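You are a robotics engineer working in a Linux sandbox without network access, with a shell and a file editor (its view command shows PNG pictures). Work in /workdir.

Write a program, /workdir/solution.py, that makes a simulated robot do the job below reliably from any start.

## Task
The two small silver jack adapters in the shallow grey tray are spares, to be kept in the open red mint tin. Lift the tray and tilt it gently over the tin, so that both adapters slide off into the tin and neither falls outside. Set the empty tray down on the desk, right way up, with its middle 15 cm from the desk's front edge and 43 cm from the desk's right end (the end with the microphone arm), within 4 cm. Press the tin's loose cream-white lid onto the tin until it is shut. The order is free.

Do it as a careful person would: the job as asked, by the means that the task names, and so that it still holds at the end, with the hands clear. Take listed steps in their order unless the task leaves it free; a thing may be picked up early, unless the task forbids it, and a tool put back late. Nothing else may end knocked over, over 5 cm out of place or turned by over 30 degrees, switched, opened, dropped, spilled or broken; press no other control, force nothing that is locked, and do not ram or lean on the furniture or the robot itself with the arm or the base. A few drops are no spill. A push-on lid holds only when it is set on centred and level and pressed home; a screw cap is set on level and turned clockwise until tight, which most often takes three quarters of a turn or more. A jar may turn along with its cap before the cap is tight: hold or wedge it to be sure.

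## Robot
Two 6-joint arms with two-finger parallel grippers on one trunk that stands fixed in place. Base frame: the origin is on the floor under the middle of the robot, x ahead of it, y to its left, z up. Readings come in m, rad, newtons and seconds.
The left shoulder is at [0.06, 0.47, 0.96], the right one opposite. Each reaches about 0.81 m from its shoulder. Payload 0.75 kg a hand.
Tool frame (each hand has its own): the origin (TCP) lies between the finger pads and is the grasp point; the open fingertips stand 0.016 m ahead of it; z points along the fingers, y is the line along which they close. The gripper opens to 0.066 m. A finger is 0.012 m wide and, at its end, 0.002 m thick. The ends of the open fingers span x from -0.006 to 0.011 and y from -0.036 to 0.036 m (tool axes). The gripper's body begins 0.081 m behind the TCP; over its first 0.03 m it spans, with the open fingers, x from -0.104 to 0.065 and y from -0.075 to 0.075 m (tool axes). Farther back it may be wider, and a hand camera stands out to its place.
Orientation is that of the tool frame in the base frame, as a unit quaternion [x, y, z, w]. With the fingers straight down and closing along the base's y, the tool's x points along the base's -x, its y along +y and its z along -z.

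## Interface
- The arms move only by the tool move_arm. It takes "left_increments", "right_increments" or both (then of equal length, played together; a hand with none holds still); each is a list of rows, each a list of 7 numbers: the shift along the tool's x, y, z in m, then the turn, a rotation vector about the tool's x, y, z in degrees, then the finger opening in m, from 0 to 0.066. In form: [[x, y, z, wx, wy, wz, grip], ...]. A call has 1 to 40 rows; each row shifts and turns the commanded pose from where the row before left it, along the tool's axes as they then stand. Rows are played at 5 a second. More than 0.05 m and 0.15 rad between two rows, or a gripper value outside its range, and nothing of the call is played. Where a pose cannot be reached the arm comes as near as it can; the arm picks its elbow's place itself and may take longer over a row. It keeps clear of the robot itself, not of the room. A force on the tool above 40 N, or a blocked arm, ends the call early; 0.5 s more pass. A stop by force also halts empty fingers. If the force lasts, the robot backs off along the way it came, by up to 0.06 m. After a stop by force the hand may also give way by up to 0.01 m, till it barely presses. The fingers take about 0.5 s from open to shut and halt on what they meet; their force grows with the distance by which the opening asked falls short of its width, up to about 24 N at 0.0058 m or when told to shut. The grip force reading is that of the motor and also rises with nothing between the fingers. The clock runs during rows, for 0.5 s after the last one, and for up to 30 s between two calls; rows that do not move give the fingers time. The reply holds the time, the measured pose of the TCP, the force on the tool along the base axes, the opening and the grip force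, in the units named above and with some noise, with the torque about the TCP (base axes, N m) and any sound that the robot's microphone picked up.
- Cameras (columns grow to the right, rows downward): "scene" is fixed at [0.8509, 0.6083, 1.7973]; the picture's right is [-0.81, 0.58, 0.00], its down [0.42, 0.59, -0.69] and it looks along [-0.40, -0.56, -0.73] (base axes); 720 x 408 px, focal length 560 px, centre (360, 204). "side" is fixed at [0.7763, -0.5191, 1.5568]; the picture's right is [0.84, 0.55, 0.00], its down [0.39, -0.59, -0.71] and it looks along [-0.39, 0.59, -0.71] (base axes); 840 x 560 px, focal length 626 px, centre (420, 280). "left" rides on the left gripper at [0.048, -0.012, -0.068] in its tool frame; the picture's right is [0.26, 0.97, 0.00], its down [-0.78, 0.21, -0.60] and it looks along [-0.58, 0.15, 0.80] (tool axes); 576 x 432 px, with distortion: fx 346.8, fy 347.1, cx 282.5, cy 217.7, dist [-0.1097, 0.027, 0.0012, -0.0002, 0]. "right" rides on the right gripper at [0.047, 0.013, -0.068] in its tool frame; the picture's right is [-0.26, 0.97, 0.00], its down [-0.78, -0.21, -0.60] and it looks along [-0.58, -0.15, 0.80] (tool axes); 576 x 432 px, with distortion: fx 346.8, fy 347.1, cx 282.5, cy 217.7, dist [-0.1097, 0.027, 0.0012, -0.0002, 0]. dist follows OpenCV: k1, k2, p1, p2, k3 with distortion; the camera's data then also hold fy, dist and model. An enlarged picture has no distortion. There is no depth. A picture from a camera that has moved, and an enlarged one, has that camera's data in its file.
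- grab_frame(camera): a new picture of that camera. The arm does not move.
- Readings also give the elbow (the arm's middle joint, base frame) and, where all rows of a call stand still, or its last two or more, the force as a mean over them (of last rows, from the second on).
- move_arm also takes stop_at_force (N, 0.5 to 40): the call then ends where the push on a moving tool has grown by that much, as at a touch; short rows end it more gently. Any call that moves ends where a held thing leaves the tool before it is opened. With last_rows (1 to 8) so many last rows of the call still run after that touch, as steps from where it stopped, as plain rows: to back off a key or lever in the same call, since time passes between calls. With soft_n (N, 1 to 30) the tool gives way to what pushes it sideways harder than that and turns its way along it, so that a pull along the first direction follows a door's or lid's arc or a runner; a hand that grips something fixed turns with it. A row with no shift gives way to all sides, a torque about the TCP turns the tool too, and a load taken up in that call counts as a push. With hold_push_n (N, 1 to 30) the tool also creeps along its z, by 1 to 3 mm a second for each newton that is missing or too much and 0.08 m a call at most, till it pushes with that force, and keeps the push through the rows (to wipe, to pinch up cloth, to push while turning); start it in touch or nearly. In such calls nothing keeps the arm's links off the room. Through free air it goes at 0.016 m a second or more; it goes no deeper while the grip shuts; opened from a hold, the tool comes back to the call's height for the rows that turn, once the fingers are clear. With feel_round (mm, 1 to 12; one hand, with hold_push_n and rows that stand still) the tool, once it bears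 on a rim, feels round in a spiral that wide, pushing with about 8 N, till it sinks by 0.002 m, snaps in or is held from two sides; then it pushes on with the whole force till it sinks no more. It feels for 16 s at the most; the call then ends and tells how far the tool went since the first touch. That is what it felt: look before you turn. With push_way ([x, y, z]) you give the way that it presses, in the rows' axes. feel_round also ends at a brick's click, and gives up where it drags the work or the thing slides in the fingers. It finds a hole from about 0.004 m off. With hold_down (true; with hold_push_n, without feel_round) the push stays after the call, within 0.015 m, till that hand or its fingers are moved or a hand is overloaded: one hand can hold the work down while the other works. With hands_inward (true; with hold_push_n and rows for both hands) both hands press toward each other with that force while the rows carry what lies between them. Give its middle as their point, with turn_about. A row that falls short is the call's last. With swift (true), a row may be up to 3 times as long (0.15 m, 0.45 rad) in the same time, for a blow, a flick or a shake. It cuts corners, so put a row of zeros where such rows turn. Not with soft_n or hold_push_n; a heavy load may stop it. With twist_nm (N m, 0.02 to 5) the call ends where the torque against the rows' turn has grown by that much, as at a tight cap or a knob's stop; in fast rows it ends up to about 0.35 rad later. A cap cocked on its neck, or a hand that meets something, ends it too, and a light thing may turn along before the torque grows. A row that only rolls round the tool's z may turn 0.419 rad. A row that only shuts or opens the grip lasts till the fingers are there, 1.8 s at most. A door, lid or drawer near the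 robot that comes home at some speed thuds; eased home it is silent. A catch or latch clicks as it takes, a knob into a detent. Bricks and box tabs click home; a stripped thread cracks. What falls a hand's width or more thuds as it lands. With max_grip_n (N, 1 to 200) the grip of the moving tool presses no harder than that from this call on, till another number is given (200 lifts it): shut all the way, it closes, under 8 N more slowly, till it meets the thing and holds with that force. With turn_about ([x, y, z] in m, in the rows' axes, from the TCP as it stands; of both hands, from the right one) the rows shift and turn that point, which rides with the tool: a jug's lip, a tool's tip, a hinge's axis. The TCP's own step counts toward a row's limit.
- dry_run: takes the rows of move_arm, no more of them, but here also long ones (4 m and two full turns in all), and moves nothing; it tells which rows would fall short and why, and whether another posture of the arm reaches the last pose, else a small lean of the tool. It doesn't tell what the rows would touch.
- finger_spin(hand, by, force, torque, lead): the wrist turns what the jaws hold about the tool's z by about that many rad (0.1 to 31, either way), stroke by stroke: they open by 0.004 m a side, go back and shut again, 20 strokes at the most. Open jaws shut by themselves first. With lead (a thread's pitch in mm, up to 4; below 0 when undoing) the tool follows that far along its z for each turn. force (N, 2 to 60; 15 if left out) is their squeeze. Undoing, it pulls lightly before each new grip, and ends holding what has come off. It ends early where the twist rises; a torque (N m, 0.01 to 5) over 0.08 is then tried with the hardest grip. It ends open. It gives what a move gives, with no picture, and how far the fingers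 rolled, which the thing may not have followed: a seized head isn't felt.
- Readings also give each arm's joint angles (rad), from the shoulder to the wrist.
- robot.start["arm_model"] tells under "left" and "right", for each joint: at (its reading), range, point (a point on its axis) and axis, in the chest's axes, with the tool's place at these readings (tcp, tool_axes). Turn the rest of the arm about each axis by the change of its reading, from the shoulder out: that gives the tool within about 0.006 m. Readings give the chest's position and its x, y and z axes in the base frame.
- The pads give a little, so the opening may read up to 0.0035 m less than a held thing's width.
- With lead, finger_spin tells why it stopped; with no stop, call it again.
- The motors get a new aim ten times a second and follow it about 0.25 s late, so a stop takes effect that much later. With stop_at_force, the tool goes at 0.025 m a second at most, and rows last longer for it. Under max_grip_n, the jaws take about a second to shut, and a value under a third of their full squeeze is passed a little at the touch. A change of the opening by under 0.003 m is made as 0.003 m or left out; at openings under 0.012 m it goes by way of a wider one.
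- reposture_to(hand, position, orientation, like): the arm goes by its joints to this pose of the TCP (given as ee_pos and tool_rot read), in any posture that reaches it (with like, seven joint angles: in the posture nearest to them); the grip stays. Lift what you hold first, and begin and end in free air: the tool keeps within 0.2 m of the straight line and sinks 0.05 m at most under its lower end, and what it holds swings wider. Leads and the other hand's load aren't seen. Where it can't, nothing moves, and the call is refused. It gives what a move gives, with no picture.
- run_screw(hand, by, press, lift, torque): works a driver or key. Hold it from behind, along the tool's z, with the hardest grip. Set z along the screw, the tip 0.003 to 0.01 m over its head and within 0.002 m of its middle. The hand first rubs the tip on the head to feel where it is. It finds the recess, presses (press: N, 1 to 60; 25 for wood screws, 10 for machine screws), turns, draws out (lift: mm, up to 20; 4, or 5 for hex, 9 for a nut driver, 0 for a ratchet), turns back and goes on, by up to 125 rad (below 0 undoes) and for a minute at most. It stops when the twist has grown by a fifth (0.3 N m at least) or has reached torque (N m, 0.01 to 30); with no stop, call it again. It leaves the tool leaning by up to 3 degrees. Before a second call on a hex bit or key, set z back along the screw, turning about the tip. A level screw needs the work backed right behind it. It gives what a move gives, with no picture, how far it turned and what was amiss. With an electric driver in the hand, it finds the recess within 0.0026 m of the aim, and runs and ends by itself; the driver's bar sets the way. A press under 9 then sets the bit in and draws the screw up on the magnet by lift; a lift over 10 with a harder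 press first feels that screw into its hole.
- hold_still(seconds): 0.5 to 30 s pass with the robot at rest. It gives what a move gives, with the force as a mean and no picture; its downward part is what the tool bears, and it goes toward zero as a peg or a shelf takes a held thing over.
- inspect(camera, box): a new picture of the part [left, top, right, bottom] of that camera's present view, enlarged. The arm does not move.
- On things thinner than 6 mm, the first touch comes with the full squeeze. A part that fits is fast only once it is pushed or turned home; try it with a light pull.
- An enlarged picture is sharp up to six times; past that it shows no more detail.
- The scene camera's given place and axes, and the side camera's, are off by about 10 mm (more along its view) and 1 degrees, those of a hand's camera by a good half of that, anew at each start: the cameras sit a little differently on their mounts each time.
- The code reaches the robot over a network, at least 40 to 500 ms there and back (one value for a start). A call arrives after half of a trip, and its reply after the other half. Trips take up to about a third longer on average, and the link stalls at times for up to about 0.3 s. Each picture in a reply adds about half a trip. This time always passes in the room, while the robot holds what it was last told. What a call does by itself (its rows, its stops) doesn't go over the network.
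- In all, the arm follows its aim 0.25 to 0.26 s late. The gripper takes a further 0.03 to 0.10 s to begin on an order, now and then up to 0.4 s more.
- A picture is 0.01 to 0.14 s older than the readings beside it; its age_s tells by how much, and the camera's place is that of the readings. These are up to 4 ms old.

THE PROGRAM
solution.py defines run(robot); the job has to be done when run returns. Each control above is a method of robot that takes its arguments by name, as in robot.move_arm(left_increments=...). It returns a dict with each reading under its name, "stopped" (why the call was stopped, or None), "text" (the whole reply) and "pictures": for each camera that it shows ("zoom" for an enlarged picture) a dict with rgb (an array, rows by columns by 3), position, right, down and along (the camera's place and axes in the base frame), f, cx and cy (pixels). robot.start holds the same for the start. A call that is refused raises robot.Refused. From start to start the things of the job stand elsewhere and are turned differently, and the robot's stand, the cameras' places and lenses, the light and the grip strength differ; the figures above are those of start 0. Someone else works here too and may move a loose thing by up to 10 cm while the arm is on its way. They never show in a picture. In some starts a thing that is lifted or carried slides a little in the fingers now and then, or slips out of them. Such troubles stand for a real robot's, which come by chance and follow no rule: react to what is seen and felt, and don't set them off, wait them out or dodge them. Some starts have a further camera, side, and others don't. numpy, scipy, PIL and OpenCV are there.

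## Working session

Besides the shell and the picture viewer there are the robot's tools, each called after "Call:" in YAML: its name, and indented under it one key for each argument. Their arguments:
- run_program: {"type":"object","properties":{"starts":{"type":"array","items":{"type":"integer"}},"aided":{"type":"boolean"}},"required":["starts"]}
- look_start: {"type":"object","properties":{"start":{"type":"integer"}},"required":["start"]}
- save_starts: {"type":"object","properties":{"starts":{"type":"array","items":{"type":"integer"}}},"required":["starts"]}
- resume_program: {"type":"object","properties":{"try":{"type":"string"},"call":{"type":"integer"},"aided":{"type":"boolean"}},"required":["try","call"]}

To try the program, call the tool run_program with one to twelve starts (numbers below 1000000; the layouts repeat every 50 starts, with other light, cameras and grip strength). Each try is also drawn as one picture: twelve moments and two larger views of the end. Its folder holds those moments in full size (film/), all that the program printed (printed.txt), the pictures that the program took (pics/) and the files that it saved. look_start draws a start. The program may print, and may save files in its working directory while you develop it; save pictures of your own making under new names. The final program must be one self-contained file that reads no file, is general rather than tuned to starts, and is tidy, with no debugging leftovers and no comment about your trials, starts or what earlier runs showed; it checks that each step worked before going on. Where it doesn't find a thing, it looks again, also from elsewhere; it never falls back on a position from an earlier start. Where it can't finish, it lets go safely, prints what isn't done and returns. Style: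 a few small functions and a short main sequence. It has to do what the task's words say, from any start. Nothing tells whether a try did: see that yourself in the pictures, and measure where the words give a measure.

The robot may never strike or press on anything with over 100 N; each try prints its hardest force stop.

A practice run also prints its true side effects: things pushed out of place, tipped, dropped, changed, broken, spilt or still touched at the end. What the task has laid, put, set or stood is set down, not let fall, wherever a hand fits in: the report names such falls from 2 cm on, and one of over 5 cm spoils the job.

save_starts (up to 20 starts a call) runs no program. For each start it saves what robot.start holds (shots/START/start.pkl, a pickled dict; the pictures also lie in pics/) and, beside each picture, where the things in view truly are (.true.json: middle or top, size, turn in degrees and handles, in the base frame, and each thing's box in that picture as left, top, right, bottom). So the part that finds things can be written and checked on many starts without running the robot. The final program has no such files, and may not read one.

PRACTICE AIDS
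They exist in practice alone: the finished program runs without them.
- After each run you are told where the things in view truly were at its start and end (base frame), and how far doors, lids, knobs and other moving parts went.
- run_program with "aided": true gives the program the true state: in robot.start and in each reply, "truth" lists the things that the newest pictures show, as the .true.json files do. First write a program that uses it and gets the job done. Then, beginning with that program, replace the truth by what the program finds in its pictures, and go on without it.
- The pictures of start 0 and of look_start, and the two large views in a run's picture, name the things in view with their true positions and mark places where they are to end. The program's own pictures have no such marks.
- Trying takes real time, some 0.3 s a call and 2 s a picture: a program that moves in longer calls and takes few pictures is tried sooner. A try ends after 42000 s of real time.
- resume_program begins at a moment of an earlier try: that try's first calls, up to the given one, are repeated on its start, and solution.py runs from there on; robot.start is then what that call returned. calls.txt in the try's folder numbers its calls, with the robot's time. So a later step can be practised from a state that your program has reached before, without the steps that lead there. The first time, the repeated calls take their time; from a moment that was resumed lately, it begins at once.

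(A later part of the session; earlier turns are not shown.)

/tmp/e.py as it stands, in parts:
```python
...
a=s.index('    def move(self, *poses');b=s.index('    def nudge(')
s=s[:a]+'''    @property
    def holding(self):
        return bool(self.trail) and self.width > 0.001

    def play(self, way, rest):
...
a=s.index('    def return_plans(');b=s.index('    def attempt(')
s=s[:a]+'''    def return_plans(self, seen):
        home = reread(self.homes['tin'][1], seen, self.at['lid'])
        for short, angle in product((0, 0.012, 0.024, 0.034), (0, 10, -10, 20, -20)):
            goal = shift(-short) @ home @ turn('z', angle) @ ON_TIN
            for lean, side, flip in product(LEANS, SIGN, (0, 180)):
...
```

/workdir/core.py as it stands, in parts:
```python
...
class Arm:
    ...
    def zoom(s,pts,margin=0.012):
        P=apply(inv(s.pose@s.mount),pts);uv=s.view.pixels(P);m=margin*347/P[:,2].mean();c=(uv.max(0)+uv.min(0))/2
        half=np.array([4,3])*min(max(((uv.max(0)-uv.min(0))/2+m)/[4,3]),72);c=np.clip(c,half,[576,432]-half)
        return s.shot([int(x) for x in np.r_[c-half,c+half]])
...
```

View /workdir/v/a.png

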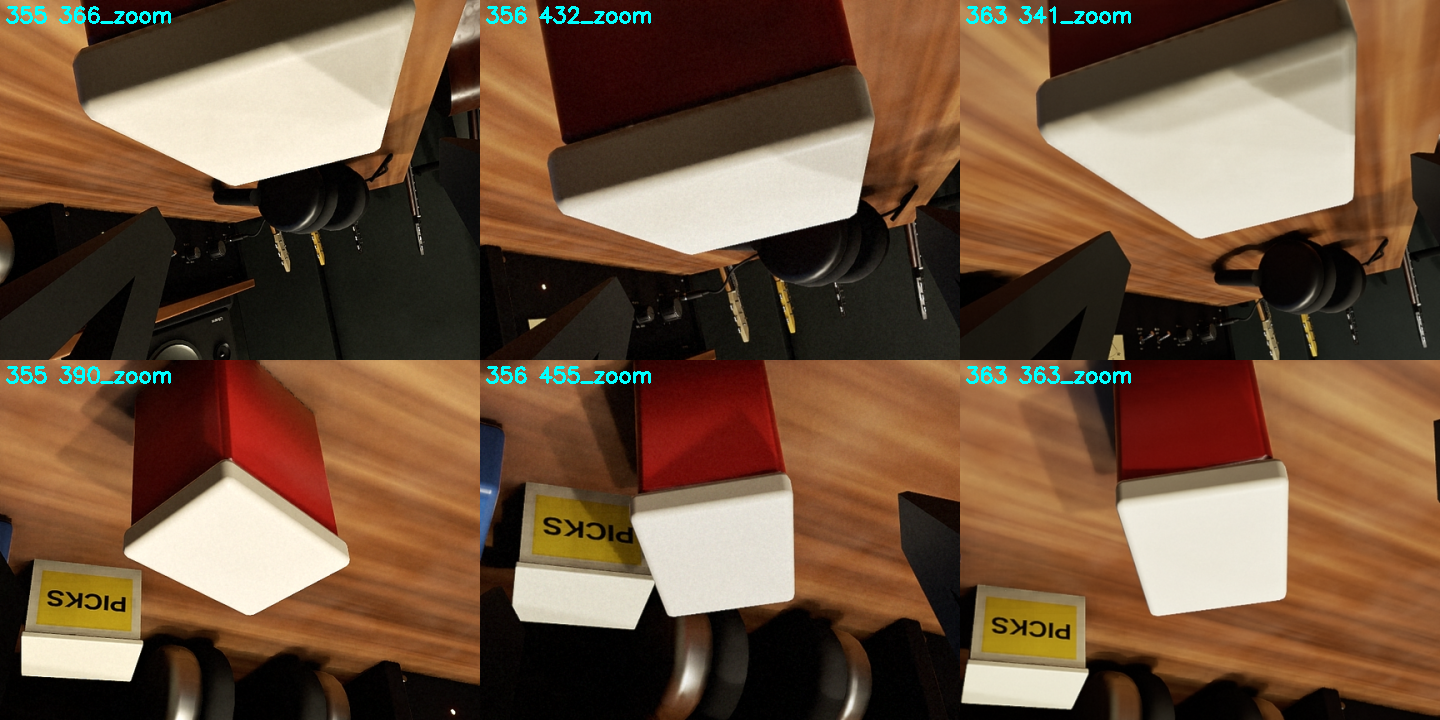

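View /workdir/v/b.png

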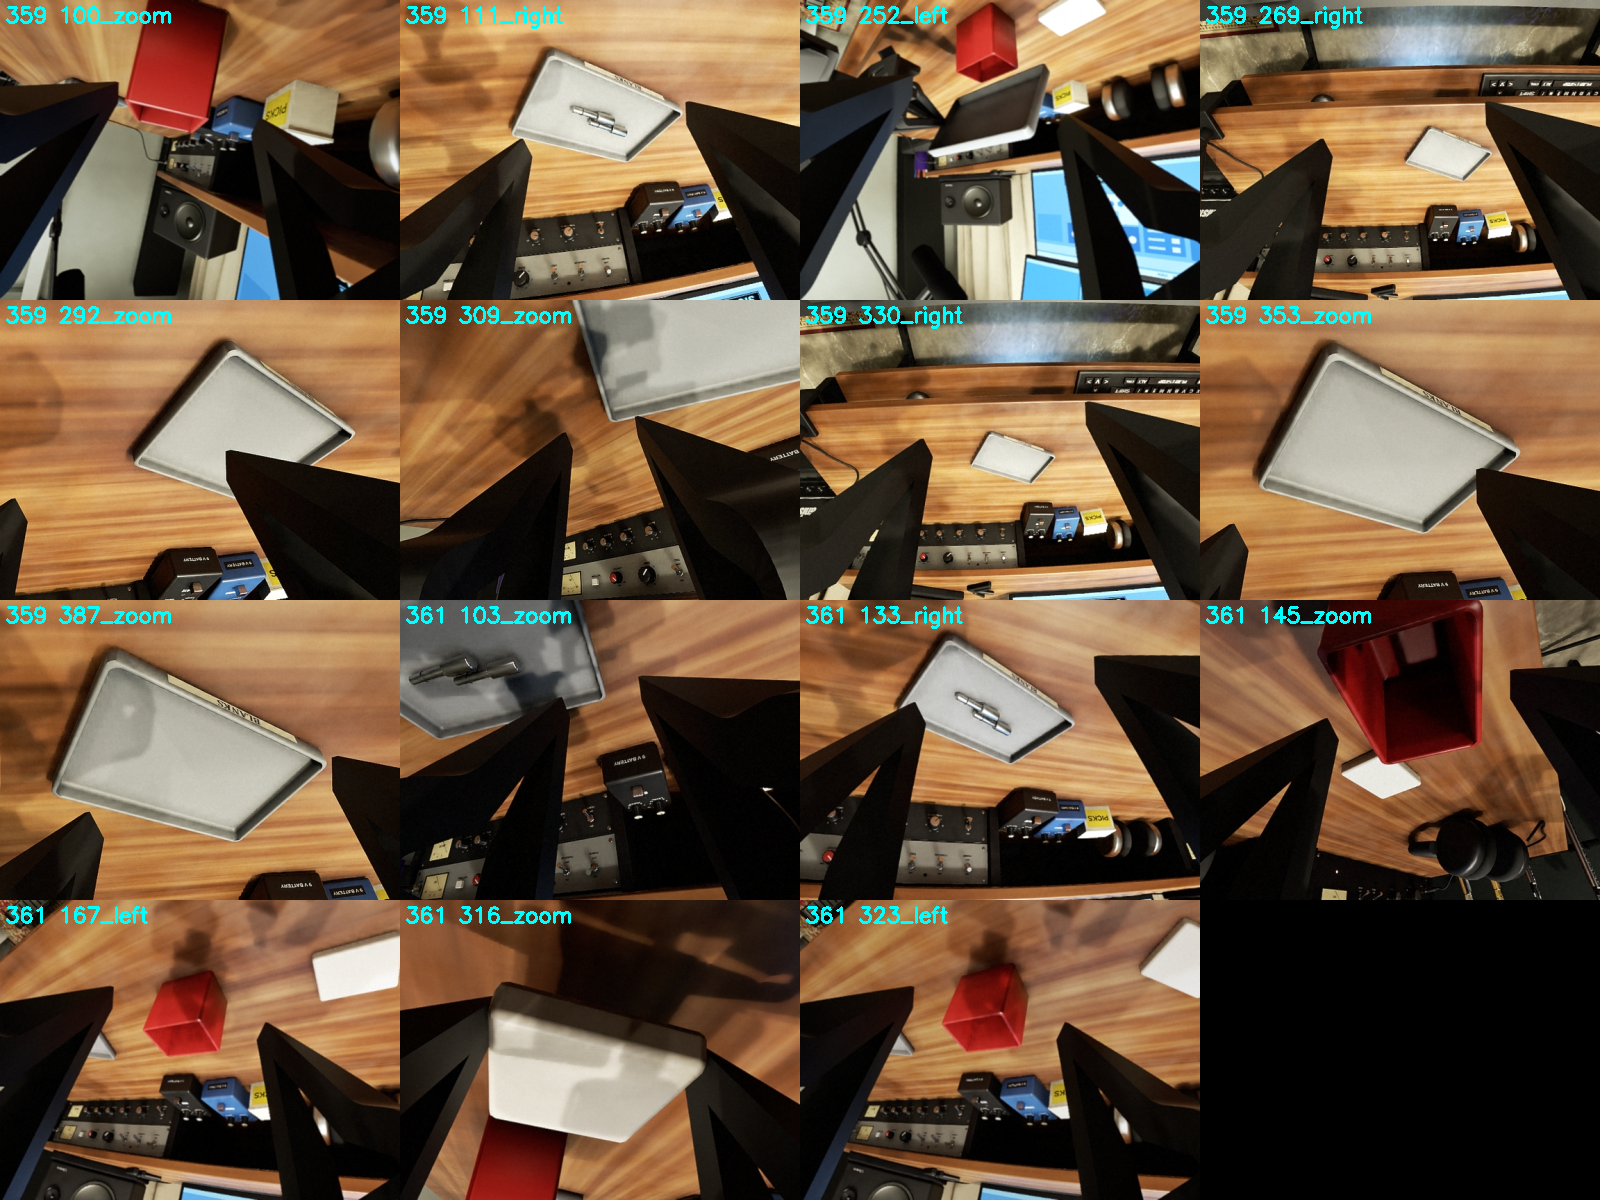

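Call:
run_program:
  starts: [367,368,369,370,371,372,373,374,375,376,377,378]

```text
start 367: the program ran to its end; ended at 427 s after 340 calls; force stops 0; side effects: none; picture: runs/091_start367/film.png
truly, at the start (base frame, m): badge blank tray middle [0.45, -0.18, 0.807], turned -90.0 degrees; mint tin middle [0.551, 0.077, 0.835], turned 103.0 degrees; jack adapter middle [0.45, -0.196, 0.809], turned -90.0 degrees; jack adapter middle [0.459, -0.171, 0.809], turned -90.0 degrees; studio desk top [0.47, -0.01, 0.8], turned -90.0 degrees; microphone boom middle [0.472, -0.336, 1.223], turned to 45.0 degrees (shut -5.0, open 45.0); mint tin lid middle [0.45, 0.1, 0.806], turned -90.0 degrees; headphones middle [0.471, 0.344, 0.842], turned -70.0 degrees; gate pedal footswitch middle [0.616, -0.192, 0.847], slid to -0.0 (shut 0.0, open 0.004); chorus pedal footswitch middle [0.646, -0.118, 0.847], slid to -0.0 (shut 0.0, open 0.004); preamp power switch middle [0.682, -0.29, 0.911], turned to 38.0 degrees (shut 0.0, open 38.0)
truly, at the end (base frame, m): badge blank tray middle [0.429, -0.296, 0.807], turned -113.0 degrees; mint tin middle [0.567, 0.077, 0.835], turned 103.0 degrees; jack adapter middle [0.563, 0.097, 0.819], turned -173.0 degrees; jack adapter middle [0.563, 0.073, 0.808], turned 87.0 degrees; studio desk top [0.47, -0.01, 0.8], turned -90.0 degrees; headphones middle [0.471, 0.344, 0.842], turned -70.0 degrees; microphone boom middle [0.472, -0.336, 1.223], turned to 45.0 degrees (shut -5.0, open 45.0); right arrow key middle [0.317, -0.091, 0.678], slid to -0.0 (shut 0.0, open 0.002); headphone lead middle [0.446, 0.523, 0.808]; down arrow key middle [0.317, -0.072, 0.678], slid to -0.0 (shut 0.0, open 0.002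); microphone arm middle [0.344, -0.629, 0.965], turned to -20.0 degrees (shut -20.0, open 80.0); up arrow key middle [0.337, -0.072, 0.678], slid to -0.0 (shut 0.0, open 0.002); left arrow key middle [0.317, -0.052, 0.678], slid to -0.0 (shut 0.0, open 0.002); computer mouse middle [0.39, -0.48, 0.679], turned -98.0 degrees; right shift key middle [0.341, -0.006, 0.678], slid to -0.0 (shut 0.0, open 0.002); right control key middle [0.317, 0.004, 0.678], slid to -0.0 (shut 0.0, open 0.002)
truly, parts that move: microphone boom turns from -5 (shut) to 45 (open) degrees: 45 at the start, 45 to 45 on the way, 45 at the end; gate pedal footswitch slides from 0 (shut) to 4 (open) mm: -0 at the start, -0 to -0 on the way, -0 at the end; chorus pedal footswitch slides from 0 (shut) to 4 (open) mm: -0 at the start, -0 to -0 on the way, -0 at the end; preamp power switch turns from 0 (shut) to 38 (open) degrees: 38 at the start, 38 to 38 on the way, 38 at the end; right arrow key slides from 0 (shut) to 2 (open) mm: -0 at the start, -0 to -0 on the way, -0 at the end; down arrow key slides from 0 (shut) to 2 (open) mm: -0 at the start, -0 to -0 on the way, -0 at the end; left arrow key slides from 0 (shut) to 2 (open) mm: -0 at the start, -0 to -0 on the way, -0 at the end; left alt key slides from 0 (shut) to 2 (open) mm: -0 at the start, -0 to -0 on the way, -0 at the end
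The job is done.

start 368: the program ran to its end; ended at 385 s after 320 calls; force stops 0; side effects: none; picture: runs/091_start368/film.png
truly, at the start (base frame, m): badge blank tray middle [0.5, -0.13, 0.807], turned -90.0 degrees; mint tin middle [0.422, 0.06, 0.835], turned 8.0 degrees; jack adapter middle [0.5, -0.146, 0.809], turned -90.0 degrees; jack adapter middle [0.509, -0.121, 0.809], turned -90.0 degrees; studio desk top [0.52, 0.04, 0.8], turned -90.0 degrees; microphone boom middle [0.522, -0.286, 1.223], turned to 45.0 degrees (shut -5.0, open 45.0); mint tin lid middle [0.5, 0.15, 0.806], turned -90.0 degrees
truly, at the end (base frame, m): badge blank tray middle [0.487, -0.259, 0.807], turned -115.0 degrees; mint tin middle [0.42, 0.049, 0.835], turned 9.0 degrees; jack adapter middle [0.416, 0.054, 0.808], turned 177.0 degrees; jack adapter middle [0.416, 0.04, 0.808], turned 171.0 degrees; studio desk top [0.52, 0.04, 0.8], turned -90.0 degrees; headphones middle [0.521, 0.395, 0.842], turned -70.0 degrees; mint tin lid middle [0.42, 0.049, 0.876], turned 7.0 degrees; microphone arm middle [0.395, -0.579, 0.965], turned to -20.0 degrees (shut -20.0, open 80.0); microphone boom middle [0.522, -0.286, 1.223], turned to 45.0 degrees (shut -5.0, open 45.0); computer mouse middle [0.44, -0.43, 0.679], turned -98.0 degrees; right arrow key middle [0.367, -0.041, 0.678], slid to -0.0 (shut 0.0, open 0.002); down arrow key middle [0.367, -0.022, 0.678], slid to -0.0 (shut 0.0, open 0.002); headphone lead middle [0.495, 0.573, 0.808]; up arrow key middle [0.387, -0.022, 0.678], slid to -0.0 (shut 0.0, open 0.002); computer keyboard middle [0.409, 0.12, 0.667], turned -90.0 degrees; left arrow key middle [0.367, -0.002, 0.678],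 slid to -0.0 (shut 0.0, open 0.002)
truly, parts that move: microphone boom turns from -5 (shut) to 45 (open) degrees: 45 at the start, 45 to 45 on the way, 45 at the end; microphone arm turns from -20 (shut) to 80 (open) degrees: -20 at the start, -20 to -20 on the way, -20 at the end; function key slides from 0 (shut) to 2 (open) mm: -0 at the start, -0 to -0 on the way, -0 at the end; left alt key slides from 0 (shut) to 2 (open) mm: -0 at the start, -0 to -0 on the way, -0 at the end; space bar slides from 0 (shut) to 2 (open) mm: -0 at the start, -0 to -0 on the way, -0 at the end; left control key slides from 0 (shut) to 2 (open) mm: -0 at the start, -0 to -0 on the way, -0 at the end; right alt key slides from 0 (shut) to 2 (open) mm: -0 at the start, -0 to -0 on the way, -0 at the end; slash key slides from 0 (shut) to 2 (open) mm: -0 at the start, -0 to -0 on the way, -0 at the end
The job is done.

start 369: the program ran to its end; ended at 545 s after 446 calls; force stops 0; side effects: none; picture: runs/091_start369/film.png
truly, at the start (base frame, m): badge blank tray middle [0.45, -0.13, 0.807], turned -90.0 degrees; mint tin middle [0.354, 0.059, 0.835], turned 119.0 degrees; jack adapter middle [0.45, -0.146, 0.809], turned -90.0 degrees; jack adapter middle [0.459, -0.121, 0.809], turned -90.0 degrees; studio desk top [0.47, 0.04, 0.8], turned -90.0 degrees; microphone boom middle [0.472, -0.286, 1.223], turned to 45.0 degrees (shut -5.0, open 45.0); mint tin lid middle [0.45, 0.15, 0.806], turned -90.0 degrees; gate pedal footswitch middle [0.616, -0.142, 0.847], slid to -0.0 (shut 0.0, open 0.004); preamp power switch middle [0.682, -0.24, 0.911], turned to 38.0 degrees (shut 0.0, open 38.0); headphones middle [0.471, 0.394, 0.842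], turned -70.0 degrees; chorus pedal footswitch middle [0.646, -0.068, 0.847], slid to -0.0 (shut 0.0, open 0.004); microphone arm middle [0.344, -0.579, 0.965], turned to -20.0 degrees (shut -20.0, open 80.0); preamp phantom switch middle [0.682, -0.285, 0.902], turned to -0.0 degrees (shut 0.0, open 38.0)
truly, at the end (base frame, m): badge blank tray middle [0.431, -0.25, 0.807], turned -109.0 degrees; mint tin middle [0.365, 0.055, 0.835], turned 117.0 degrees; jack adapter middle [0.36, 0.057, 0.808], turned 86.0 degrees; jack adapter middle [0.36, 0.078, 0.826], turned -140.0 degrees; studio desk top [0.47, 0.04, 0.8], turned -90.0 degrees; headphones middle [0.471, 0.394, 0.842], turned -70.0 degrees; mint tin lid middle [0.365, 0.055, 0.876], turned -60.0 degrees; microphone arm middle [0.344, -0.579, 0.965], turned to -20.0 degrees (shut -20.0, open 80.0); microphone boom middle [0.472, -0.286, 1.223], turned to 45.0 degrees (shut -5.0, open 45.0); right arrow key middle [0.317, -0.041, 0.678], slid to -0.0 (shut 0.0, open 0.002); right alt key middle [0.317, 0.084, 0.678], slid to -0.0 (shut 0.0, open 0.002); computer keyboard middle [0.359, 0.12, 0.667], turned -90.0 degrees; right control key middle [0.317, 0.054, 0.678], slid to -0.0 (shut 0.0, open 0.002); gate pedal footswitch middle [0.616, -0.142, 0.847], slid to -0.0 (shut 0.0, open 0.004)
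truly, parts that move: microphone boom turns from -5 (shut) to 45 (open) degrees: 45 at the start, 45 to 45 on the way, 45 at the end; gate pedal footswitch slides from 0 (shut) to 4 (open) mm: -0 at the start, -0 to -0 on the way, -0 at the end; preamp power switch turns from 0 (shut) to 38 (open) degrees: 38 at the start, 38 to 38 on the way, 38 at the end; chorus pedal footswitch slides from 0 (shut) to 4 (open) mm: -0 at the start, -0 to -0 on the way, -0 at the end; microphone arm turns from -20 (shut) to 80 (open) degrees: -20 at the start, -20 to -20 on the way, -20 at the end; preamp phantom switch turns from 0 (shut) to 38 (open) degrees: -0 at the start, -0 to -0 on the way, -0 at the end; function key slides from 0 (shut) to 2 (open) mm: -0 at the start, -0 to -0 on the way, -0 at the end; left alt key slides from 0 (shut) to 2 (open) mm: -0 at the start, -0 to -0 on the way, -0 at the end
Trouble: the right arm has stopped in row 1 (right hand): the held thing left the tool; the commanded pose is now the measured one.
The job is done.

start 370: the program ran to its end; ended at 385 s after 332 calls; force stops 0; side effects: none; picture: runs/091_start370/film.png
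truly, at the start (base frame, m): badge blank tray middle [0.4, -0.08, 0.807], turned -90.0 degrees; mint tin middle [0.358, 0.068, 0.835], turned -51.0 degrees; jack adapter middle [0.4, -0.096, 0.809], turned -90.0 degrees; jack adapter middle [0.409, -0.071, 0.809], turned -90.0 degrees; studio desk top [0.42, 0.09, 0.8], turned -90.0 degrees; microphone boom middle [0.422, -0.236, 1.223], turned to 45.0 degrees (shut -5.0, open 45.0); mint tin lid middle [0.4, 0.2, 0.806], turned -90.0 degrees; gate pedal footswitch middle [0.566, -0.092, 0.847], slid to -0.0 (shut 0.0, open 0.004); chorus pedal footswitch middle [0.596, -0.017, 0.847], slid to -0.0 (shut 0.0, open 0.004); headphones middle [0.421, 0.444, 0.842], turned -70.0 degrees; preamp power switch middle [0.632, -0.19, 0.911], turned to 38.0 degrees (shut 0.0, open 38.0); gate pedal middle [0.6, -0.095, 0.82], turned -95.0 degrees
truly, at the end (base frame, m): badge blank tray middle [0.39, -0.198, 0.807], turned -116.0 degrees; mint tin middle [0.356, 0.066, 0.835], turned -53.0 degrees; jack adapter middle [0.35, 0.065, 0.808], turned 132.0 degrees; jack adapter middle [0.345, 0.055, 0.808], turned 129.0 degrees; studio desk top [0.42, 0.09, 0.8], turned -90.0 degrees; headphones middle [0.421, 0.444, 0.842], turned -70.0 degrees; microphone arm middle [0.294, -0.529, 0.965], turned to -20.0 degrees (shut -20.0, open 80.0); mint tin lid middle [0.356, 0.066, 0.876], turned -51.0 degrees; microphone boom middle [0.422, -0.236, 1.223], turned to 45.0 degrees (shut -5.0, open 45.0); left alt key middle [0.267, 0.307, 0.678], slid to -0.0 (shut 0.0, open 0.002); function key middle [0.267, 0.282, 0.678], slid to -0.0 (shut 0.0, open 0.002); left control key middle [0.267, 0.336, 0.678], slid to -0.0 (shut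 0.0, open 0.002); space bar middle [0.267, 0.21, 0.678], slid to -0.0 (shut 0.0, open 0.002); right alt key middle [0.267, 0.134, 0.678], slid to -0.0 (shut 0.0, open 0.002); computer keyboard middle [0.309, 0.17, 0.667], turned -90.0 degrees; right control key middle [0.267, 0.104, 0.678], slid to -0.0 (shut 0.0, open 0.002)
truly, parts that move: microphone boom turns from -5 (shut) to 45 (open) degrees: 45 at the start, 45 to 45 on the way, 45 at the end; gate pedal footswitch slides from 0 (shut) to 4 (open) mm: -0 at the start, -0 to -0 on the way, -0 at the end; chorus pedal footswitch slides from 0 (shut) to 4 (open) mm: -0 at the start, -0 to -0 on the way, -0 at the end; preamp power switch turns from 0 (shut) to 38 (open) degrees: 38 at the start, 38 to 38 on the way, 38 at the end; microphone arm turns from -20 (shut) to 80 (open) degrees: -20 at the start, -20 to -20 on the way, -20 at the end; space bar slides from 0 (shut) to 2 (open) mm: -0 at the start, -0 to -0 on the way, -0 at the end; right alt key slides from 0 (shut) to 2 (open) mm: -0 at the start, -0 to -0 on the way, -0 at the end; function key slides from 0 (shut) to 2 (open) mm: -0 at the start, -0 to -0 on the way, -0 at the end
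Trouble: the tin is not seen where it should be.
The job is done.

start 371: the program ran to its end; ended at 437 s after 360 calls; force stops 0; side effects: none; picture: runs/091_start371/film.png
truly, at the start (base frame, m): badge blank tray middle [0.45, -0.13, 0.807], turned -90.0 degrees; mint tin middle [0.562, -0.034, 0.835], turned -47.0 degrees; jack adapter middle [0.45, -0.146, 0.809], turned -90.0 degrees; jack adapter middle [0.459, -0.121, 0.809], turned -90.0 degrees; studio desk top [0.47, 0.04, 0.8], turned -90.0 degrees; microphone boom middle [0.472, -0.286, 1.223], turned to 45.0 degrees (shut -5.0, open 45.0); mint tin lid middle [0.45, 0.15, 0.806], turned -90.0 degrees; headphones middle [0.471, 0.394, 0.842], turned -70.0 degrees
truly, at the end (base frame, m): badge blank tray middle [0.432, -0.261, 0.807], turned -114.0 degrees; mint tin middle [0.564, -0.033, 0.835], turned -46.0 degrees; jack adapter middle [0.568, -0.028, 0.808], turned 108.0 degrees; jack adapter middle [0.546, -0.024, 0.826], turned 15.0 degrees; studio desk top [0.47, 0.04, 0.8], turned -90.0 degrees; headphones middle [0.471, 0.394, 0.842], turned -70.0 degrees; microphone arm middle [0.344, -0.579, 0.965], turned to -20.0 degrees (shut -20.0, open 80.0); microphone boom middle [0.472, -0.286, 1.223], turned to 45.0 degrees (shut -5.0, open 45.0); computer mouse middle [0.39, -0.43, 0.679], turned -98.0 degrees; right arrow key middle [0.317, -0.041, 0.678], slid to -0.0 (shut 0.0, open 0.002); headphone lead middle [0.446, 0.573, 0.808]; computer keyboard middle [0.359, 0.12, 0.667], turned -90.0 degrees; up arrow key middle [0.337, -0.022, 0.678], slid to -0.0 (shut 0.0, open 0.002); mint tin lid middle [0.564, -0.033, 0.876], turned -46.0 degrees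; gate pedal footswitch middle [0.616, -0.142, 0.847], slid to -0.0 (shut 0.0, open 0.004)
truly, parts that move: microphone boom turns from -5 (shut) to 45 (open) degrees: 45 at the start, 45 to 45 on the way, 45 at the end; microphone arm turns from -20 (shut) to 80 (open) degrees: -20 at the start, -20 to -20 on the way, -20 at the end; right control key slides from 0 (shut) to 2 (open) mm: -0 at the start, -0 to -0 on the way, -0 at the end; right arrow key slides from 0 (shut) to 2 (open) mm: -0 at the start, -0 to -0 on the way, -0 at the end; function key slides from 0 (shut) to 2 (open) mm: -0 at the start, -0 to -0 on the way, -0 at the end; left alt key slides from 0 (shut) to 2 (open) mm: -0 at the start, -0 to -0 on the way, -0 at the end; space bar slides from 0 (shut) to 2 (open) mm: -0 at the start, -0 to -0 on the way, -0 at the end; left control key slides from 0 (shut) to 2 (open) mm: -0 at the start, -0 to -0 on the way, -0 at the end
The job is done.

start 372: the program ran to its end; ended at 574 s after 418 calls; force stops 0; side effects: none; picture: runs/091_start372/film.png
truly, at the start (base frame, m): badge blank tray middle [0.4, -0.13, 0.807], turned -90.0 degrees; mint tin middle [0.494, 0.075, 0.835], turned -135.0 degrees; jack adapter middle [0.4, -0.146, 0.809], turned -90.0 degrees; jack adapter middle [0.409, -0.121, 0.809], turned -90.0 degrees; studio desk top [0.42, 0.04, 0.8], turned -90.0 degrees; microphone boom middle [0.422, -0.286, 1.223], turned to 45.0 degrees (shut -5.0, open 45.0); mint tin lid middle [0.4, 0.15, 0.806], turned -90.0 degrees; headphones middle [0.421, 0.394, 0.842], turned -70.0 degrees; gate pedal footswitch middle [0.566, -0.142, 0.847], slid to -0.0 (shut 0.0, open 0.004); preamp power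 switch middle [0.632, -0.24, 0.911], turned to 38.0 degrees (shut 0.0, open 38.0); chorus pedal footswitch middle [0.596, -0.067, 0.847], slid to -0.0 (shut 0.0, open 0.004)
truly, at the end (base frame, m): badge blank tray middle [0.402, -0.268, 0.807], turned -114.0 degrees; mint tin middle [0.494, 0.078, 0.835], turned -137.0 degrees; jack adapter middle [0.488, 0.086, 0.808], turned -142.0 degrees; jack adapter middle [0.491, 0.076, 0.808], turned 38.0 degrees; studio desk top [0.42, 0.04, 0.8], turned -90.0 degrees; headphones middle [0.421, 0.394, 0.842], turned -70.0 degrees; microphone arm middle [0.294, -0.579, 0.965], turned to -20.0 degrees (shut -20.0, open 80.0); microphone boom middle [0.422, -0.286, 1.223], turned to 45.0 degrees (shut -5.0, open 45.0); mint tin lid middle [0.494, 0.078, 0.876], turned -137.0 degrees; right arrow key middle [0.267, -0.041, 0.678], slid to -0.0 (shut 0.0, open 0.002); headphone lead middle [0.396, 0.573, 0.808]; gate pedal footswitch middle [0.566, -0.142, 0.847], slid to -0.0 (shut 0.0, open 0.004); down arrow key middle [0.267, -0.022, 0.678], slid to -0.0 (shut 0.0, open 0.002); computer keyboard middle [0.309, 0.12, 0.667], turned -90.0 degrees; left arrow key middle [0.267, -0.002, 0.678], slid to -0.0 (shut 0.0, open 0.002); preamp pad switch middle [0.632, -0.33, 0.902], turned to -0.0 degrees (shut 0.0, open 38.0)
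truly, parts that move: microphone boom turns from -5 (shut) to 45 (open) degrees: 45 at the start, 45 to 45 on the way, 45 at the end; gate pedal footswitch slides from 0 (shut) to 4 (open) mm: -0 at the start, -0 to -0 on the way, -0 at the end; preamp power switch turns from 0 (shut) to 38 (open) degrees: 38 at the start, 38 to 38 on the way, 38 at the end; chorus pedal footswitch slides from 0 (shut) to 4 (open) mm: -0 at the start, -0 to -0 on the way, -0 at the end; microphone arm turns from -20 (shut) to 80 (open) degrees: -20 at the start, -20 to -20 on the way, -20 at the end; monitor controller mono switch turns from 0 (shut) to 38 (open) degrees: -0 at the start, -0 to -0 on the way, -0 at the end; function key slides from 0 (shut) to 2 (open) mm: -0 at the start, -0 to -0 on the way, -0 at the end; space bar slides from 0 (shut) to 2 (open) mm: -0 at the start, -0 to -0 on the way, -0 at the end
Trouble: the right arm has stopped in row 4 (right hand): the held thing left the tool; the commanded pose is now the measured one.
The job is done.

start 373: the program ran to its end; ended at 427 s after 323 calls; force stops 0; side effects: none; picture: runs/091_start373/film.png
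truly, at the start (base frame, m): badge blank tray middle [0.45, -0.13, 0.807], turned -90.0 degrees; mint tin middle [0.533, 0.118, 0.835], turned 74.0 degrees; jack adapter middle [0.45, -0.146, 0.809], turned -90.0 degrees; jack adapter middle [0.459, -0.121, 0.809], turned -90.0 degrees; studio desk top [0.47, 0.04, 0.8], turned -90.0 degrees; microphone boom middle [0.472, -0.286, 1.223], turned to 45.0 degrees (shut -5.0, open 45.0); mint tin lid middle [0.45, 0.15, 0.806], turned -90.0 degrees; headphones middle [0.471, 0.394, 0.842], turned -70.0 degrees; gate pedal footswitch middle [0.616, -0.142, 0.847], slid to -0.0 (shut 0.0, open 0.004)
truly, at the end (base frame, m): badge blank tray middle [0.434, -0.249, 0.807], turned -111.0 degrees; mint tin middle [0.545, 0.123, 0.835], turned 85.0 degrees; jack adapter middle [0.532, 0.13, 0.813], turned 85.0 degrees; jack adapter middle [0.549, 0.131, 0.808], turned -135.0 degrees; studio desk top [0.47, 0.04, 0.8], turned -90.0 degrees; headphones middle [0.471, 0.394, 0.842], turned -70.0 degrees; microphone arm middle [0.344, -0.579, 0.965], turned to -20.0 degrees (shut -20.0, open 80.0); microphone boom middle [0.472, -0.286, 1.223], turned to 45.0 degrees (shut -5.0, open 45.0); computer mouse middle [0.39, -0.43, 0.679], turned -98.0 degrees; space bar middle [0.317, 0.16, 0.678], slid to -0.0 (shut 0.0, open 0.002); mint tin lid middle [0.545, 0.123, 0.876], turned -96.0 degrees; right arrow key middle [0.317, -0.041, 0.678], slid to -0.0 (shut 0.0, open 0.002); down arrow key middle [0.317, -0.022, 0.678], slid to -0.0 (shut 0.0, open 0.002); headphone lead middle [0.446, 0.573, 0.808]; up arrow key middle [0.337, -0.022, 0.678], slid to -0.0 (shut 0.0, open 0.002); right alt key middle [0.317, 0.084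, 0.678], slid to -0.0 (shut 0.0, open 0.002)
truly, parts that move: microphone boom turns from -5 (shut) to 45 (open) degrees: 45 at the start, 45 to 45 on the way, 45 at the end; gate pedal footswitch slides from 0 (shut) to 4 (open) mm: -0 at the start, -0 to -0 on the way, -0 at the end; microphone arm turns from -20 (shut) to 80 (open) degrees: -20 at the start, -20 to -20 on the way, -20 at the end; right arrow key slides from 0 (shut) to 2 (open) mm: -0 at the start, -0 to -0 on the way, -0 at the end; down arrow key slides from 0 (shut) to 2 (open) mm: -0 at the start, -0 to -0 on the way, -0 at the end; function key slides from 0 (shut) to 2 (open) mm: -0 at the start, -0 to -0 on the way, -0 at the end; v key slides from 0 (shut) to 2 (open) mm: -0 at the start, -0 to -0 on the way, -0 at the end; space bar slides from 0 (shut) to 2 (open) mm: -0 at the start, -0 to -0 on the way, -0 at the end
The job is done.

start 374: the program ran to its end; ended at 496 s after 326 calls; force stops 0; side effects: none; picture: runs/091_start374/film.png
truly, at the start (base frame, m): badge blank tray middle [0.45, -0.13, 0.807], turned -90.0 degrees; mint tin middle [0.517, 0.072, 0.835], turned 12.0 degrees; jack adapter middle [0.45, -0.146, 0.809], turned -90.0 degrees; jack adapter middle [0.459, -0.121, 0.809], turned -90.0 degrees; studio desk top [0.47, 0.04, 0.8], turned -90.0 degrees; microphone boom middle [0.472, -0.286, 1.223], turned to 45.0 degrees (shut -5.0, open 45.0); mint tin lid middle [0.45, 0.15, 0.806], turned -90.0 degrees; headphones middle [0.471, 0.394, 0.842], turned -70.0 degrees
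truly, at the end (base frame, m): badge blank tray middle [0.422, -0.245, 0.807], turned -114.0 degrees; mint tin middle [0.514, 0.066, 0.835], turned 11.0 degrees; jack adapter middle [0.515, 0.053, 0.816], turned -171.0 degrees; jack adapter middle [0.503, 0.063, 0.808], turned -40.0 degrees; studio desk top [0.47, 0.04, 0.8], turned -90.0 degrees; headphones middle [0.471, 0.394, 0.842], turned -70.0 degrees; microphone arm middle [0.344, -0.579, 0.965], turned to -20.0 degrees (shut -20.0, open 80.0); microphone boom middle [0.472, -0.286, 1.223], turned to 45.0 degrees (shut -5.0, open 45.0); computer mouse middle [0.39, -0.43, 0.679], turned -98.0 degrees; mint tin lid middle [0.514, 0.066, 0.876], turned 11.0 degrees; right arrow key middle [0.317, -0.041, 0.678], slid to -0.0 (shut 0.0, open 0.002); down arrow key middle [0.317, -0.022, 0.678], slid to -0.0 (shut 0.0, open 0.002); headphone lead middle [0.446, 0.573, 0.808]; up arrow key middle [0.337, -0.022, 0.678], slid to -0.0 (shut 0.0, open 0.002); computer keyboard middle [0.359, 0.12, 0.667], turned -90.0 degrees; left arrow key middle [0.317, -0.002, 0.678], slid to -0.0 (shut 0.0, open 0.002)
truly, parts that move: microphone boom turns from -5 (shut) to 45 (open) degrees: 45 at the start, 45 to 45 on the way, 45 at the end; microphone arm turns from -20 (shut) to 80 (open) degrees: -20 at the start, -20 to -20 on the way, -20 at the end; function key slides from 0 (shut) to 2 (open) mm: -0 at the start, -0 to -0 on the way, -0 at the end; v key slides from 0 (shut) to 2 (open) mm: -0 at the start, -0 to -0 on the way, -0 at the end; space bar slides from 0 (shut) to 2 (open) mm: -0 at the start, -0 to -0 on the way, -0 at the end; c key slides from 0 (shut) to 2 (open) mm: -0 at the start, -0 to -0 on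 the way, -0 at the end; b key slides from 0 (shut) to 2 (open) mm: -0 at the start, -0 to -0 on the way, -0 at the end; left alt key slides from 0 (shut) to 2 (open) mm: -0 at the start, -0 to -0 on the way, -0 at the end
The job is done.

start 375: the program ran to its end; ended at 517 s after 433 calls; force stops 0; side effects: none; picture: runs/091_start375/film.png
truly, at the start (base frame, m): badge blank tray middle [0.5, -0.18, 0.807], turned -90.0 degrees; mint tin middle [0.598, 0.013, 0.835], turned 69.0 degrees; jack adapter middle [0.5, -0.196, 0.809], turned -90.0 degrees; jack adapter middle [0.509, -0.171, 0.809], turned -90.0 degrees; studio desk top [0.52, -0.01, 0.8], turned -90.0 degrees; microphone boom middle [0.522, -0.336, 1.223], turned to 45.0 degrees (shut -5.0, open 45.0); mint tin lid middle [0.5, 0.1, 0.806], turned -90.0 degrees; headphones middle [0.521, 0.344, 0.842], turned -70.0 degrees
truly, at the end (base frame, m): badge blank tray middle [0.467, -0.306, 0.807], turned -120.0 degrees; mint tin middle [0.609, 0.003, 0.835], turned 61.0 degrees; jack adapter middle [0.621, -0.01, 0.813], turned 59.0 degrees; jack adapter middle [0.612, 0.007, 0.808], turned -171.0 degrees; studio desk top [0.52, -0.01, 0.8], turned -90.0 degrees; headphones middle [0.521, 0.344, 0.842], turned -70.0 degrees; right arrow key middle [0.367, -0.091, 0.678], slid to -0.0 (shut 0.0, open 0.002); down arrow key middle [0.367, -0.072, 0.678], slid to -0.0 (shut 0.0, open 0.002); headphone lead middle [0.496, 0.523, 0.808]; microphone arm middle [0.394, -0.629, 0.965], turned to -20.0 degrees (shut -20.0, open 80.0); up arrow key middle [0.387, -0.072, 0.678], slid to -0.0 (shut 0.0, open 0.002); left arrow key middle [0.367, -0.052, 0.678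], slid to -0.0 (shut 0.0, open 0.002); microphone boom middle [0.522, -0.336, 1.223], turned to 45.0 degrees (shut -5.0, open 45.0); computer mouse middle [0.44, -0.48, 0.679], turned -98.0 degrees; right shift key middle [0.391, -0.006, 0.678], slid to -0.0 (shut 0.0, open 0.002); enter key middle [0.412, -0.013, 0.678], slid to -0.0 (shut 0.0, open 0.002)
truly, parts that move: microphone boom turns from -5 (shut) to 45 (open) degrees: 45 at the start, 45 to 45 on the way, 45 at the end; left alt key slides from 0 (shut) to 2 (open) mm: -0 at the start, -0 to -0 on the way, -0 at the end; left control key slides from 0 (shut) to 2 (open) mm: -0 at the start, -0 to -0 on the way, -0 at the end; function key slides from 0 (shut) to 2 (open) mm: -0 at the start, -0 to -0 on the way, -0 at the end; space bar slides from 0 (shut) to 2 (open) mm: -0 at the start, -0 to -0 on the way, -0 at the end; m key slides from 0 (shut) to 2 (open) mm: -0 at the start, -0 to -0 on the way, -0 at the end; comma key slides from 0 (shut) to 2 (open) mm: -0 at the start, -0 to -0 on the way, -0 at the end; full stop key slides from 0 (shut) to 2 (open) mm: -0 at the start, -0 to -0 on the way, -0 at the end
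The job is done.

start 376: the program ran to its end; ended at 453 s after 323 calls; force stops 0; side effects: none; picture: runs/091_start376/film.png
truly, at the start (base frame, m): badge blank tray middle [0.45, -0.13, 0.807], turned -90.0 degrees; mint tin middle [0.365, 0.042, 0.835], turned -153.0 degrees; jack adapter middle [0.45, -0.146, 0.809], turned -90.0 degrees; jack adapter middle [0.459, -0.121, 0.809], turned -90.0 degrees; studio desk top [0.47, 0.04, 0.8], turned -90.0 degrees; microphone boom middle [0.472, -0.286, 1.223], turned to 45.0 degrees (shut -5.0, open 45.0); mint tin lid middle [0.45, 0.15, 0.806], turned -90.0 degrees; gate pedal footswitch middle [0.616, -0.142, 0.847], slid to -0.0 (shut 0.0, open 0.004)
truly, at the end (base frame, m): badge blank tray middle [0.446, -0.261, 0.807], turned -115.0 degrees; mint tin middle [0.357, 0.041, 0.835], turned -153.0 degrees; jack adapter middle [0.37, 0.03, 0.808], turned 27.0 degrees; jack adapter middle [0.353, 0.048, 0.808], turned 31.0 degrees; studio desk top [0.47, 0.04, 0.8], turned -90.0 degrees; headphones middle [0.471, 0.394, 0.842], turned -70.0 degrees; mint tin lid middle [0.357, 0.041, 0.876], turned -151.0 degrees; microphone arm middle [0.344, -0.579, 0.965], turned to -20.0 degrees (shut -20.0, open 80.0); microphone boom middle [0.472, -0.286, 1.223], turned to 45.0 degrees (shut -5.0, open 45.0); right arrow key middle [0.317, -0.041, 0.678], slid to -0.0 (shut 0.0, open 0.002); down arrow key middle [0.317, -0.022, 0.678], slid to -0.0 (shut 0.0, open 0.002); headphone lead middle [0.446, 0.573, 0.808]; up arrow key middle [0.337, -0.022, 0.678], slid to -0.0 (shut 0.0, open 0.002); computer keyboard middle [0.359, 0.12, 0.667], turned -90.0 degrees; gate pedal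 footswitch middle [0.616, -0.142, 0.847], slid to -0.0 (shut 0.0, open 0.004)
truly, parts that move: microphone boom turns from -5 (shut) to 45 (open) degrees: 45 at the start, 45 to 45 on the way, 45 at the end; gate pedal footswitch slides from 0 (shut) to 4 (open) mm: -0 at the start, -0 to -0 on the way, -0 at the end; microphone arm turns from -20 (shut) to 80 (open) degrees: -20 at the start, -20 to -20 on the way, -20 at the end; right arrow key slides from 0 (shut) to 2 (open) mm: -0 at the start, -0 to -0 on the way, -0 at the end; function key slides from 0 (shut) to 2 (open) mm: -0 at the start, -0 to -0 on the way, -0 at the end; v key slides from 0 (shut) to 2 (open) mm: -0 at the start, -0 to -0 on the way, -0 at the end; c key slides from 0 (shut) to 2 (open) mm: -0 at the start, -0 to -0 on the way, -0 at the end; left alt key slides from 0 (shut) to 2 (open) mm: -0 at the start, -0 to -0 on the way, -0 at the end
The job is done.

start 377: the program ran to its end; ended at 460 s after 341 calls; force stops 0; side effects: none; picture: runs/091_start377/film.png
truly, at the start (base frame, m): badge blank tray middle [0.45, -0.13, 0.807], turned -90.0 degrees; mint tin middle [0.532, 0.067, 0.835], turned 98.0 degrees; jack adapter middle [0.45, -0.146, 0.809], turned -90.0 degrees; jack adapter middle [0.459, -0.121, 0.809], turned -90.0 degrees; studio desk top [0.47, 0.04, 0.8], turned -90.0 degrees; microphone boom middle [0.472, -0.286, 1.223], turned to 45.0 degrees (shut -5.0, open 45.0); mint tin lid middle [0.45, 0.15, 0.806], turned -90.0 degrees; headphones middle [0.471, 0.395, 0.842], turned -70.0 degrees; gate pedal footswitch middle [0.616, -0.142, 0.847], slid to -0.0 (shut 0.0, open 0.004)
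truly, at the end (base frame, m): badge blank tray middle [0.437, -0.258, 0.807], turned -113.0 degrees; mint tin middle [0.535, 0.066, 0.835], turned 98.0 degrees; jack adapter middle [0.526, 0.06, 0.808], turned -91.0 degrees; jack adapter middle [0.543, 0.061, 0.808], turned 87.0 degrees; studio desk top [0.47, 0.04, 0.8], turned -90.0 degrees; headphones middle [0.471, 0.395, 0.842], turned -70.0 degrees; microphone arm middle [0.345, -0.579, 0.965], turned to -20.0 degrees (shut -20.0, open 80.0); microphone boom middle [0.472, -0.286, 1.223], turned to 45.0 degrees (shut -5.0, open 45.0); computer mouse middle [0.39, -0.43, 0.679], turned -98.0 degrees; space bar middle [0.317, 0.16, 0.678], slid to -0.0 (shut 0.0, open 0.002); right arrow key middle [0.317, -0.041, 0.678], slid to -0.0 (shut 0.0, open 0.002); mint tin lid middle [0.535, 0.066, 0.876], turned -81.0 degrees; headphone lead middle [0.445, 0.573, 0.808]; down arrow key middle [0.317, -0.022, 0.678], slid to -0.0 (shut 0.0, open 0.002); up arrow key middle [0.337, -0.022, 0.678], slid to -0.0 (shut 0.0, open 0.002); right alt key middle [0.317, 0.084, 0.678], slid to -0.0 (shut 0.0, open 0.002)
truly, parts that move: microphone boom turns from -5 (shut) to 45 (open) degrees: 45 at the start, 45 to 45 on the way, 45 at the end; gate pedal footswitch slides from 0 (shut) to 4 (open) mm: -0 at the start, -0 to -0 on the way, -0 at the end; microphone arm turns from -20 (shut) to 80 (open) degrees: -20 at the start, -20 to -20 on the way, -20 at the end; function key slides from 0 (shut) to 2 (open) mm: -0 at the start, -0 to -0 on the way, -0 at the end; space bar slides from 0 (shut) to 2 (open) mm: -0 at the start, -0 to -0 on the way, -0 at the end; left alt key slides from 0 (shut) to 2 (open) mm: -0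 at the start, -0 to -0 on the way, -0 at the end; right alt key slides from 0 (shut) to 2 (open) mm: -0 at the start, -0 to -0 on the way, -0 at the end; right control key slides from 0 (shut) to 2 (open) mm: -0 at the start, -0 to -0 on the way, -0 at the end
The job is done.

start 378: the program ran to its end; ended at 378 s after 322 calls; force stops 0; side effects: none; picture: runs/091_start378/film.png
truly, at the start (base frame, m): badge blank tray middle [0.5, -0.13, 0.807], turned -90.0 degrees; mint tin middle [0.595, 0.12, 0.835], turned -8.0 degrees; jack adapter middle [0.5, -0.146, 0.809], turned -90.0 degrees; jack adapter middle [0.509, -0.121, 0.809], turned -90.0 degrees; studio desk top [0.52, 0.04, 0.8], turned -90.0 degrees; microphone boom middle [0.522, -0.286, 1.223], turned to 45.0 degrees (shut -5.0, open 45.0); mint tin lid middle [0.5, 0.15, 0.806], turned -90.0 degrees
truly, at the end (base frame, m): badge blank tray middle [0.473, -0.27, 0.807], turned -117.0 degrees; mint tin middle [0.59, 0.114, 0.835], turned -8.0 degrees; jack adapter middle [0.594, 0.119, 0.808], turned 165.0 degrees; jack adapter middle [0.593, 0.103, 0.808], turned 176.0 degrees; studio desk top [0.52, 0.04, 0.8], turned -90.0 degrees; headphones middle [0.521, 0.394, 0.842], turned -70.0 degrees; microphone arm middle [0.394, -0.579, 0.965], turned to -20.0 degrees (shut -20.0, open 80.0); space bar middle [0.367, 0.16, 0.678], slid to -0.0 (shut 0.0, open 0.002); microphone boom middle [0.522, -0.286, 1.223], turned to 45.0 degrees (shut -5.0, open 45.0); computer mouse middle [0.44, -0.43, 0.679], turned -98.0 degrees; right arrow key middle [0.367, -0.041, 0.678], slid to -0.0 (shut 0.0, open 0.002); down arrow key middle [0.367, -0.022, 0.678],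 slid to -0.0 (shut 0.0, open 0.002); mint tin lid middle [0.59, 0.114, 0.876], turned -8.0 degrees; up arrow key middle [0.387, -0.022, 0.678], slid to -0.0 (shut 0.0, open 0.002); computer keyboard middle [0.409, 0.12, 0.667], turned -90.0 degrees; left arrow key middle [0.367, -0.002, 0.678], slid to -0.0 (shut 0.0, open 0.002)
truly, parts that move: microphone boom turns from -5 (shut) to 45 (open) degrees: 45 at the start, 45 to 45 on the way, 45 at the end; microphone arm turns from -20 (shut) to 80 (open) degrees: -20 at the start, -20 to -20 on the way, -20 at the end; function key slides from 0 (shut) to 2 (open) mm: -0 at the start, -0 to -0 on the way, -0 at the end; space bar slides from 0 (shut) to 2 (open) mm: -0 at the start, -0 to -0 on the way, -0 at the end; left alt key slides from 0 (shut) to 2 (open) mm: -0 at the start, -0 to -0 on the way, -0 at the end; left control key slides from 0 (shut) to 2 (open) mm: -0 at the start, -0 to -0 on the way, -0 at the end; right alt key slides from 0 (shut) to 2 (open) mm: -0 at the start, -0 to -0 on the way, -0 at the end; slash key slides from 0 (shut) to 2 (open) mm: -0 at the start, -0 to -0 on the way, -0 at the end
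The job is done.
```

```bash
cd /workdir; cat > t201.py <<'E'
import cv2, numpy as np, glob, sys, os
from PIL import Image
def sh(files,f,n=4,size=(400,300)):
    ims=[]
    for p in files:
        im=cv2.resize(np.array(Image.open(p).convert('RGB')),size,interpolation=cv2.INTER_AREA)
        cv2.putText(im,p.split('start')[1][:3]+' '+os.path.basename(p)[:-4],(5,22),0,.7,(0,255,255),2); ims.append(im)
    ims+=[ims[0]*0]*(-len(ims)%n)
    Image.fromarray(np.vstack([np.hstack(ims[i:i+n]) for i in range(0,len(ims),n)])).save(f)
if __name__=='__main__':
    fs=[]
    for r in sys.argv[1:]:
        z=sorted(glob.glob(f'runs/{r}/pics/*zoom.png')); fs+=z[-2:]+[sorted(glob.glob(f'runs/{r}/film/*.png'))[-1]]
    sh(fs,'v/a.png',3,(440,320))
E
python3 t201.py 091_start367 091_start375
```

```text
(no output)
```

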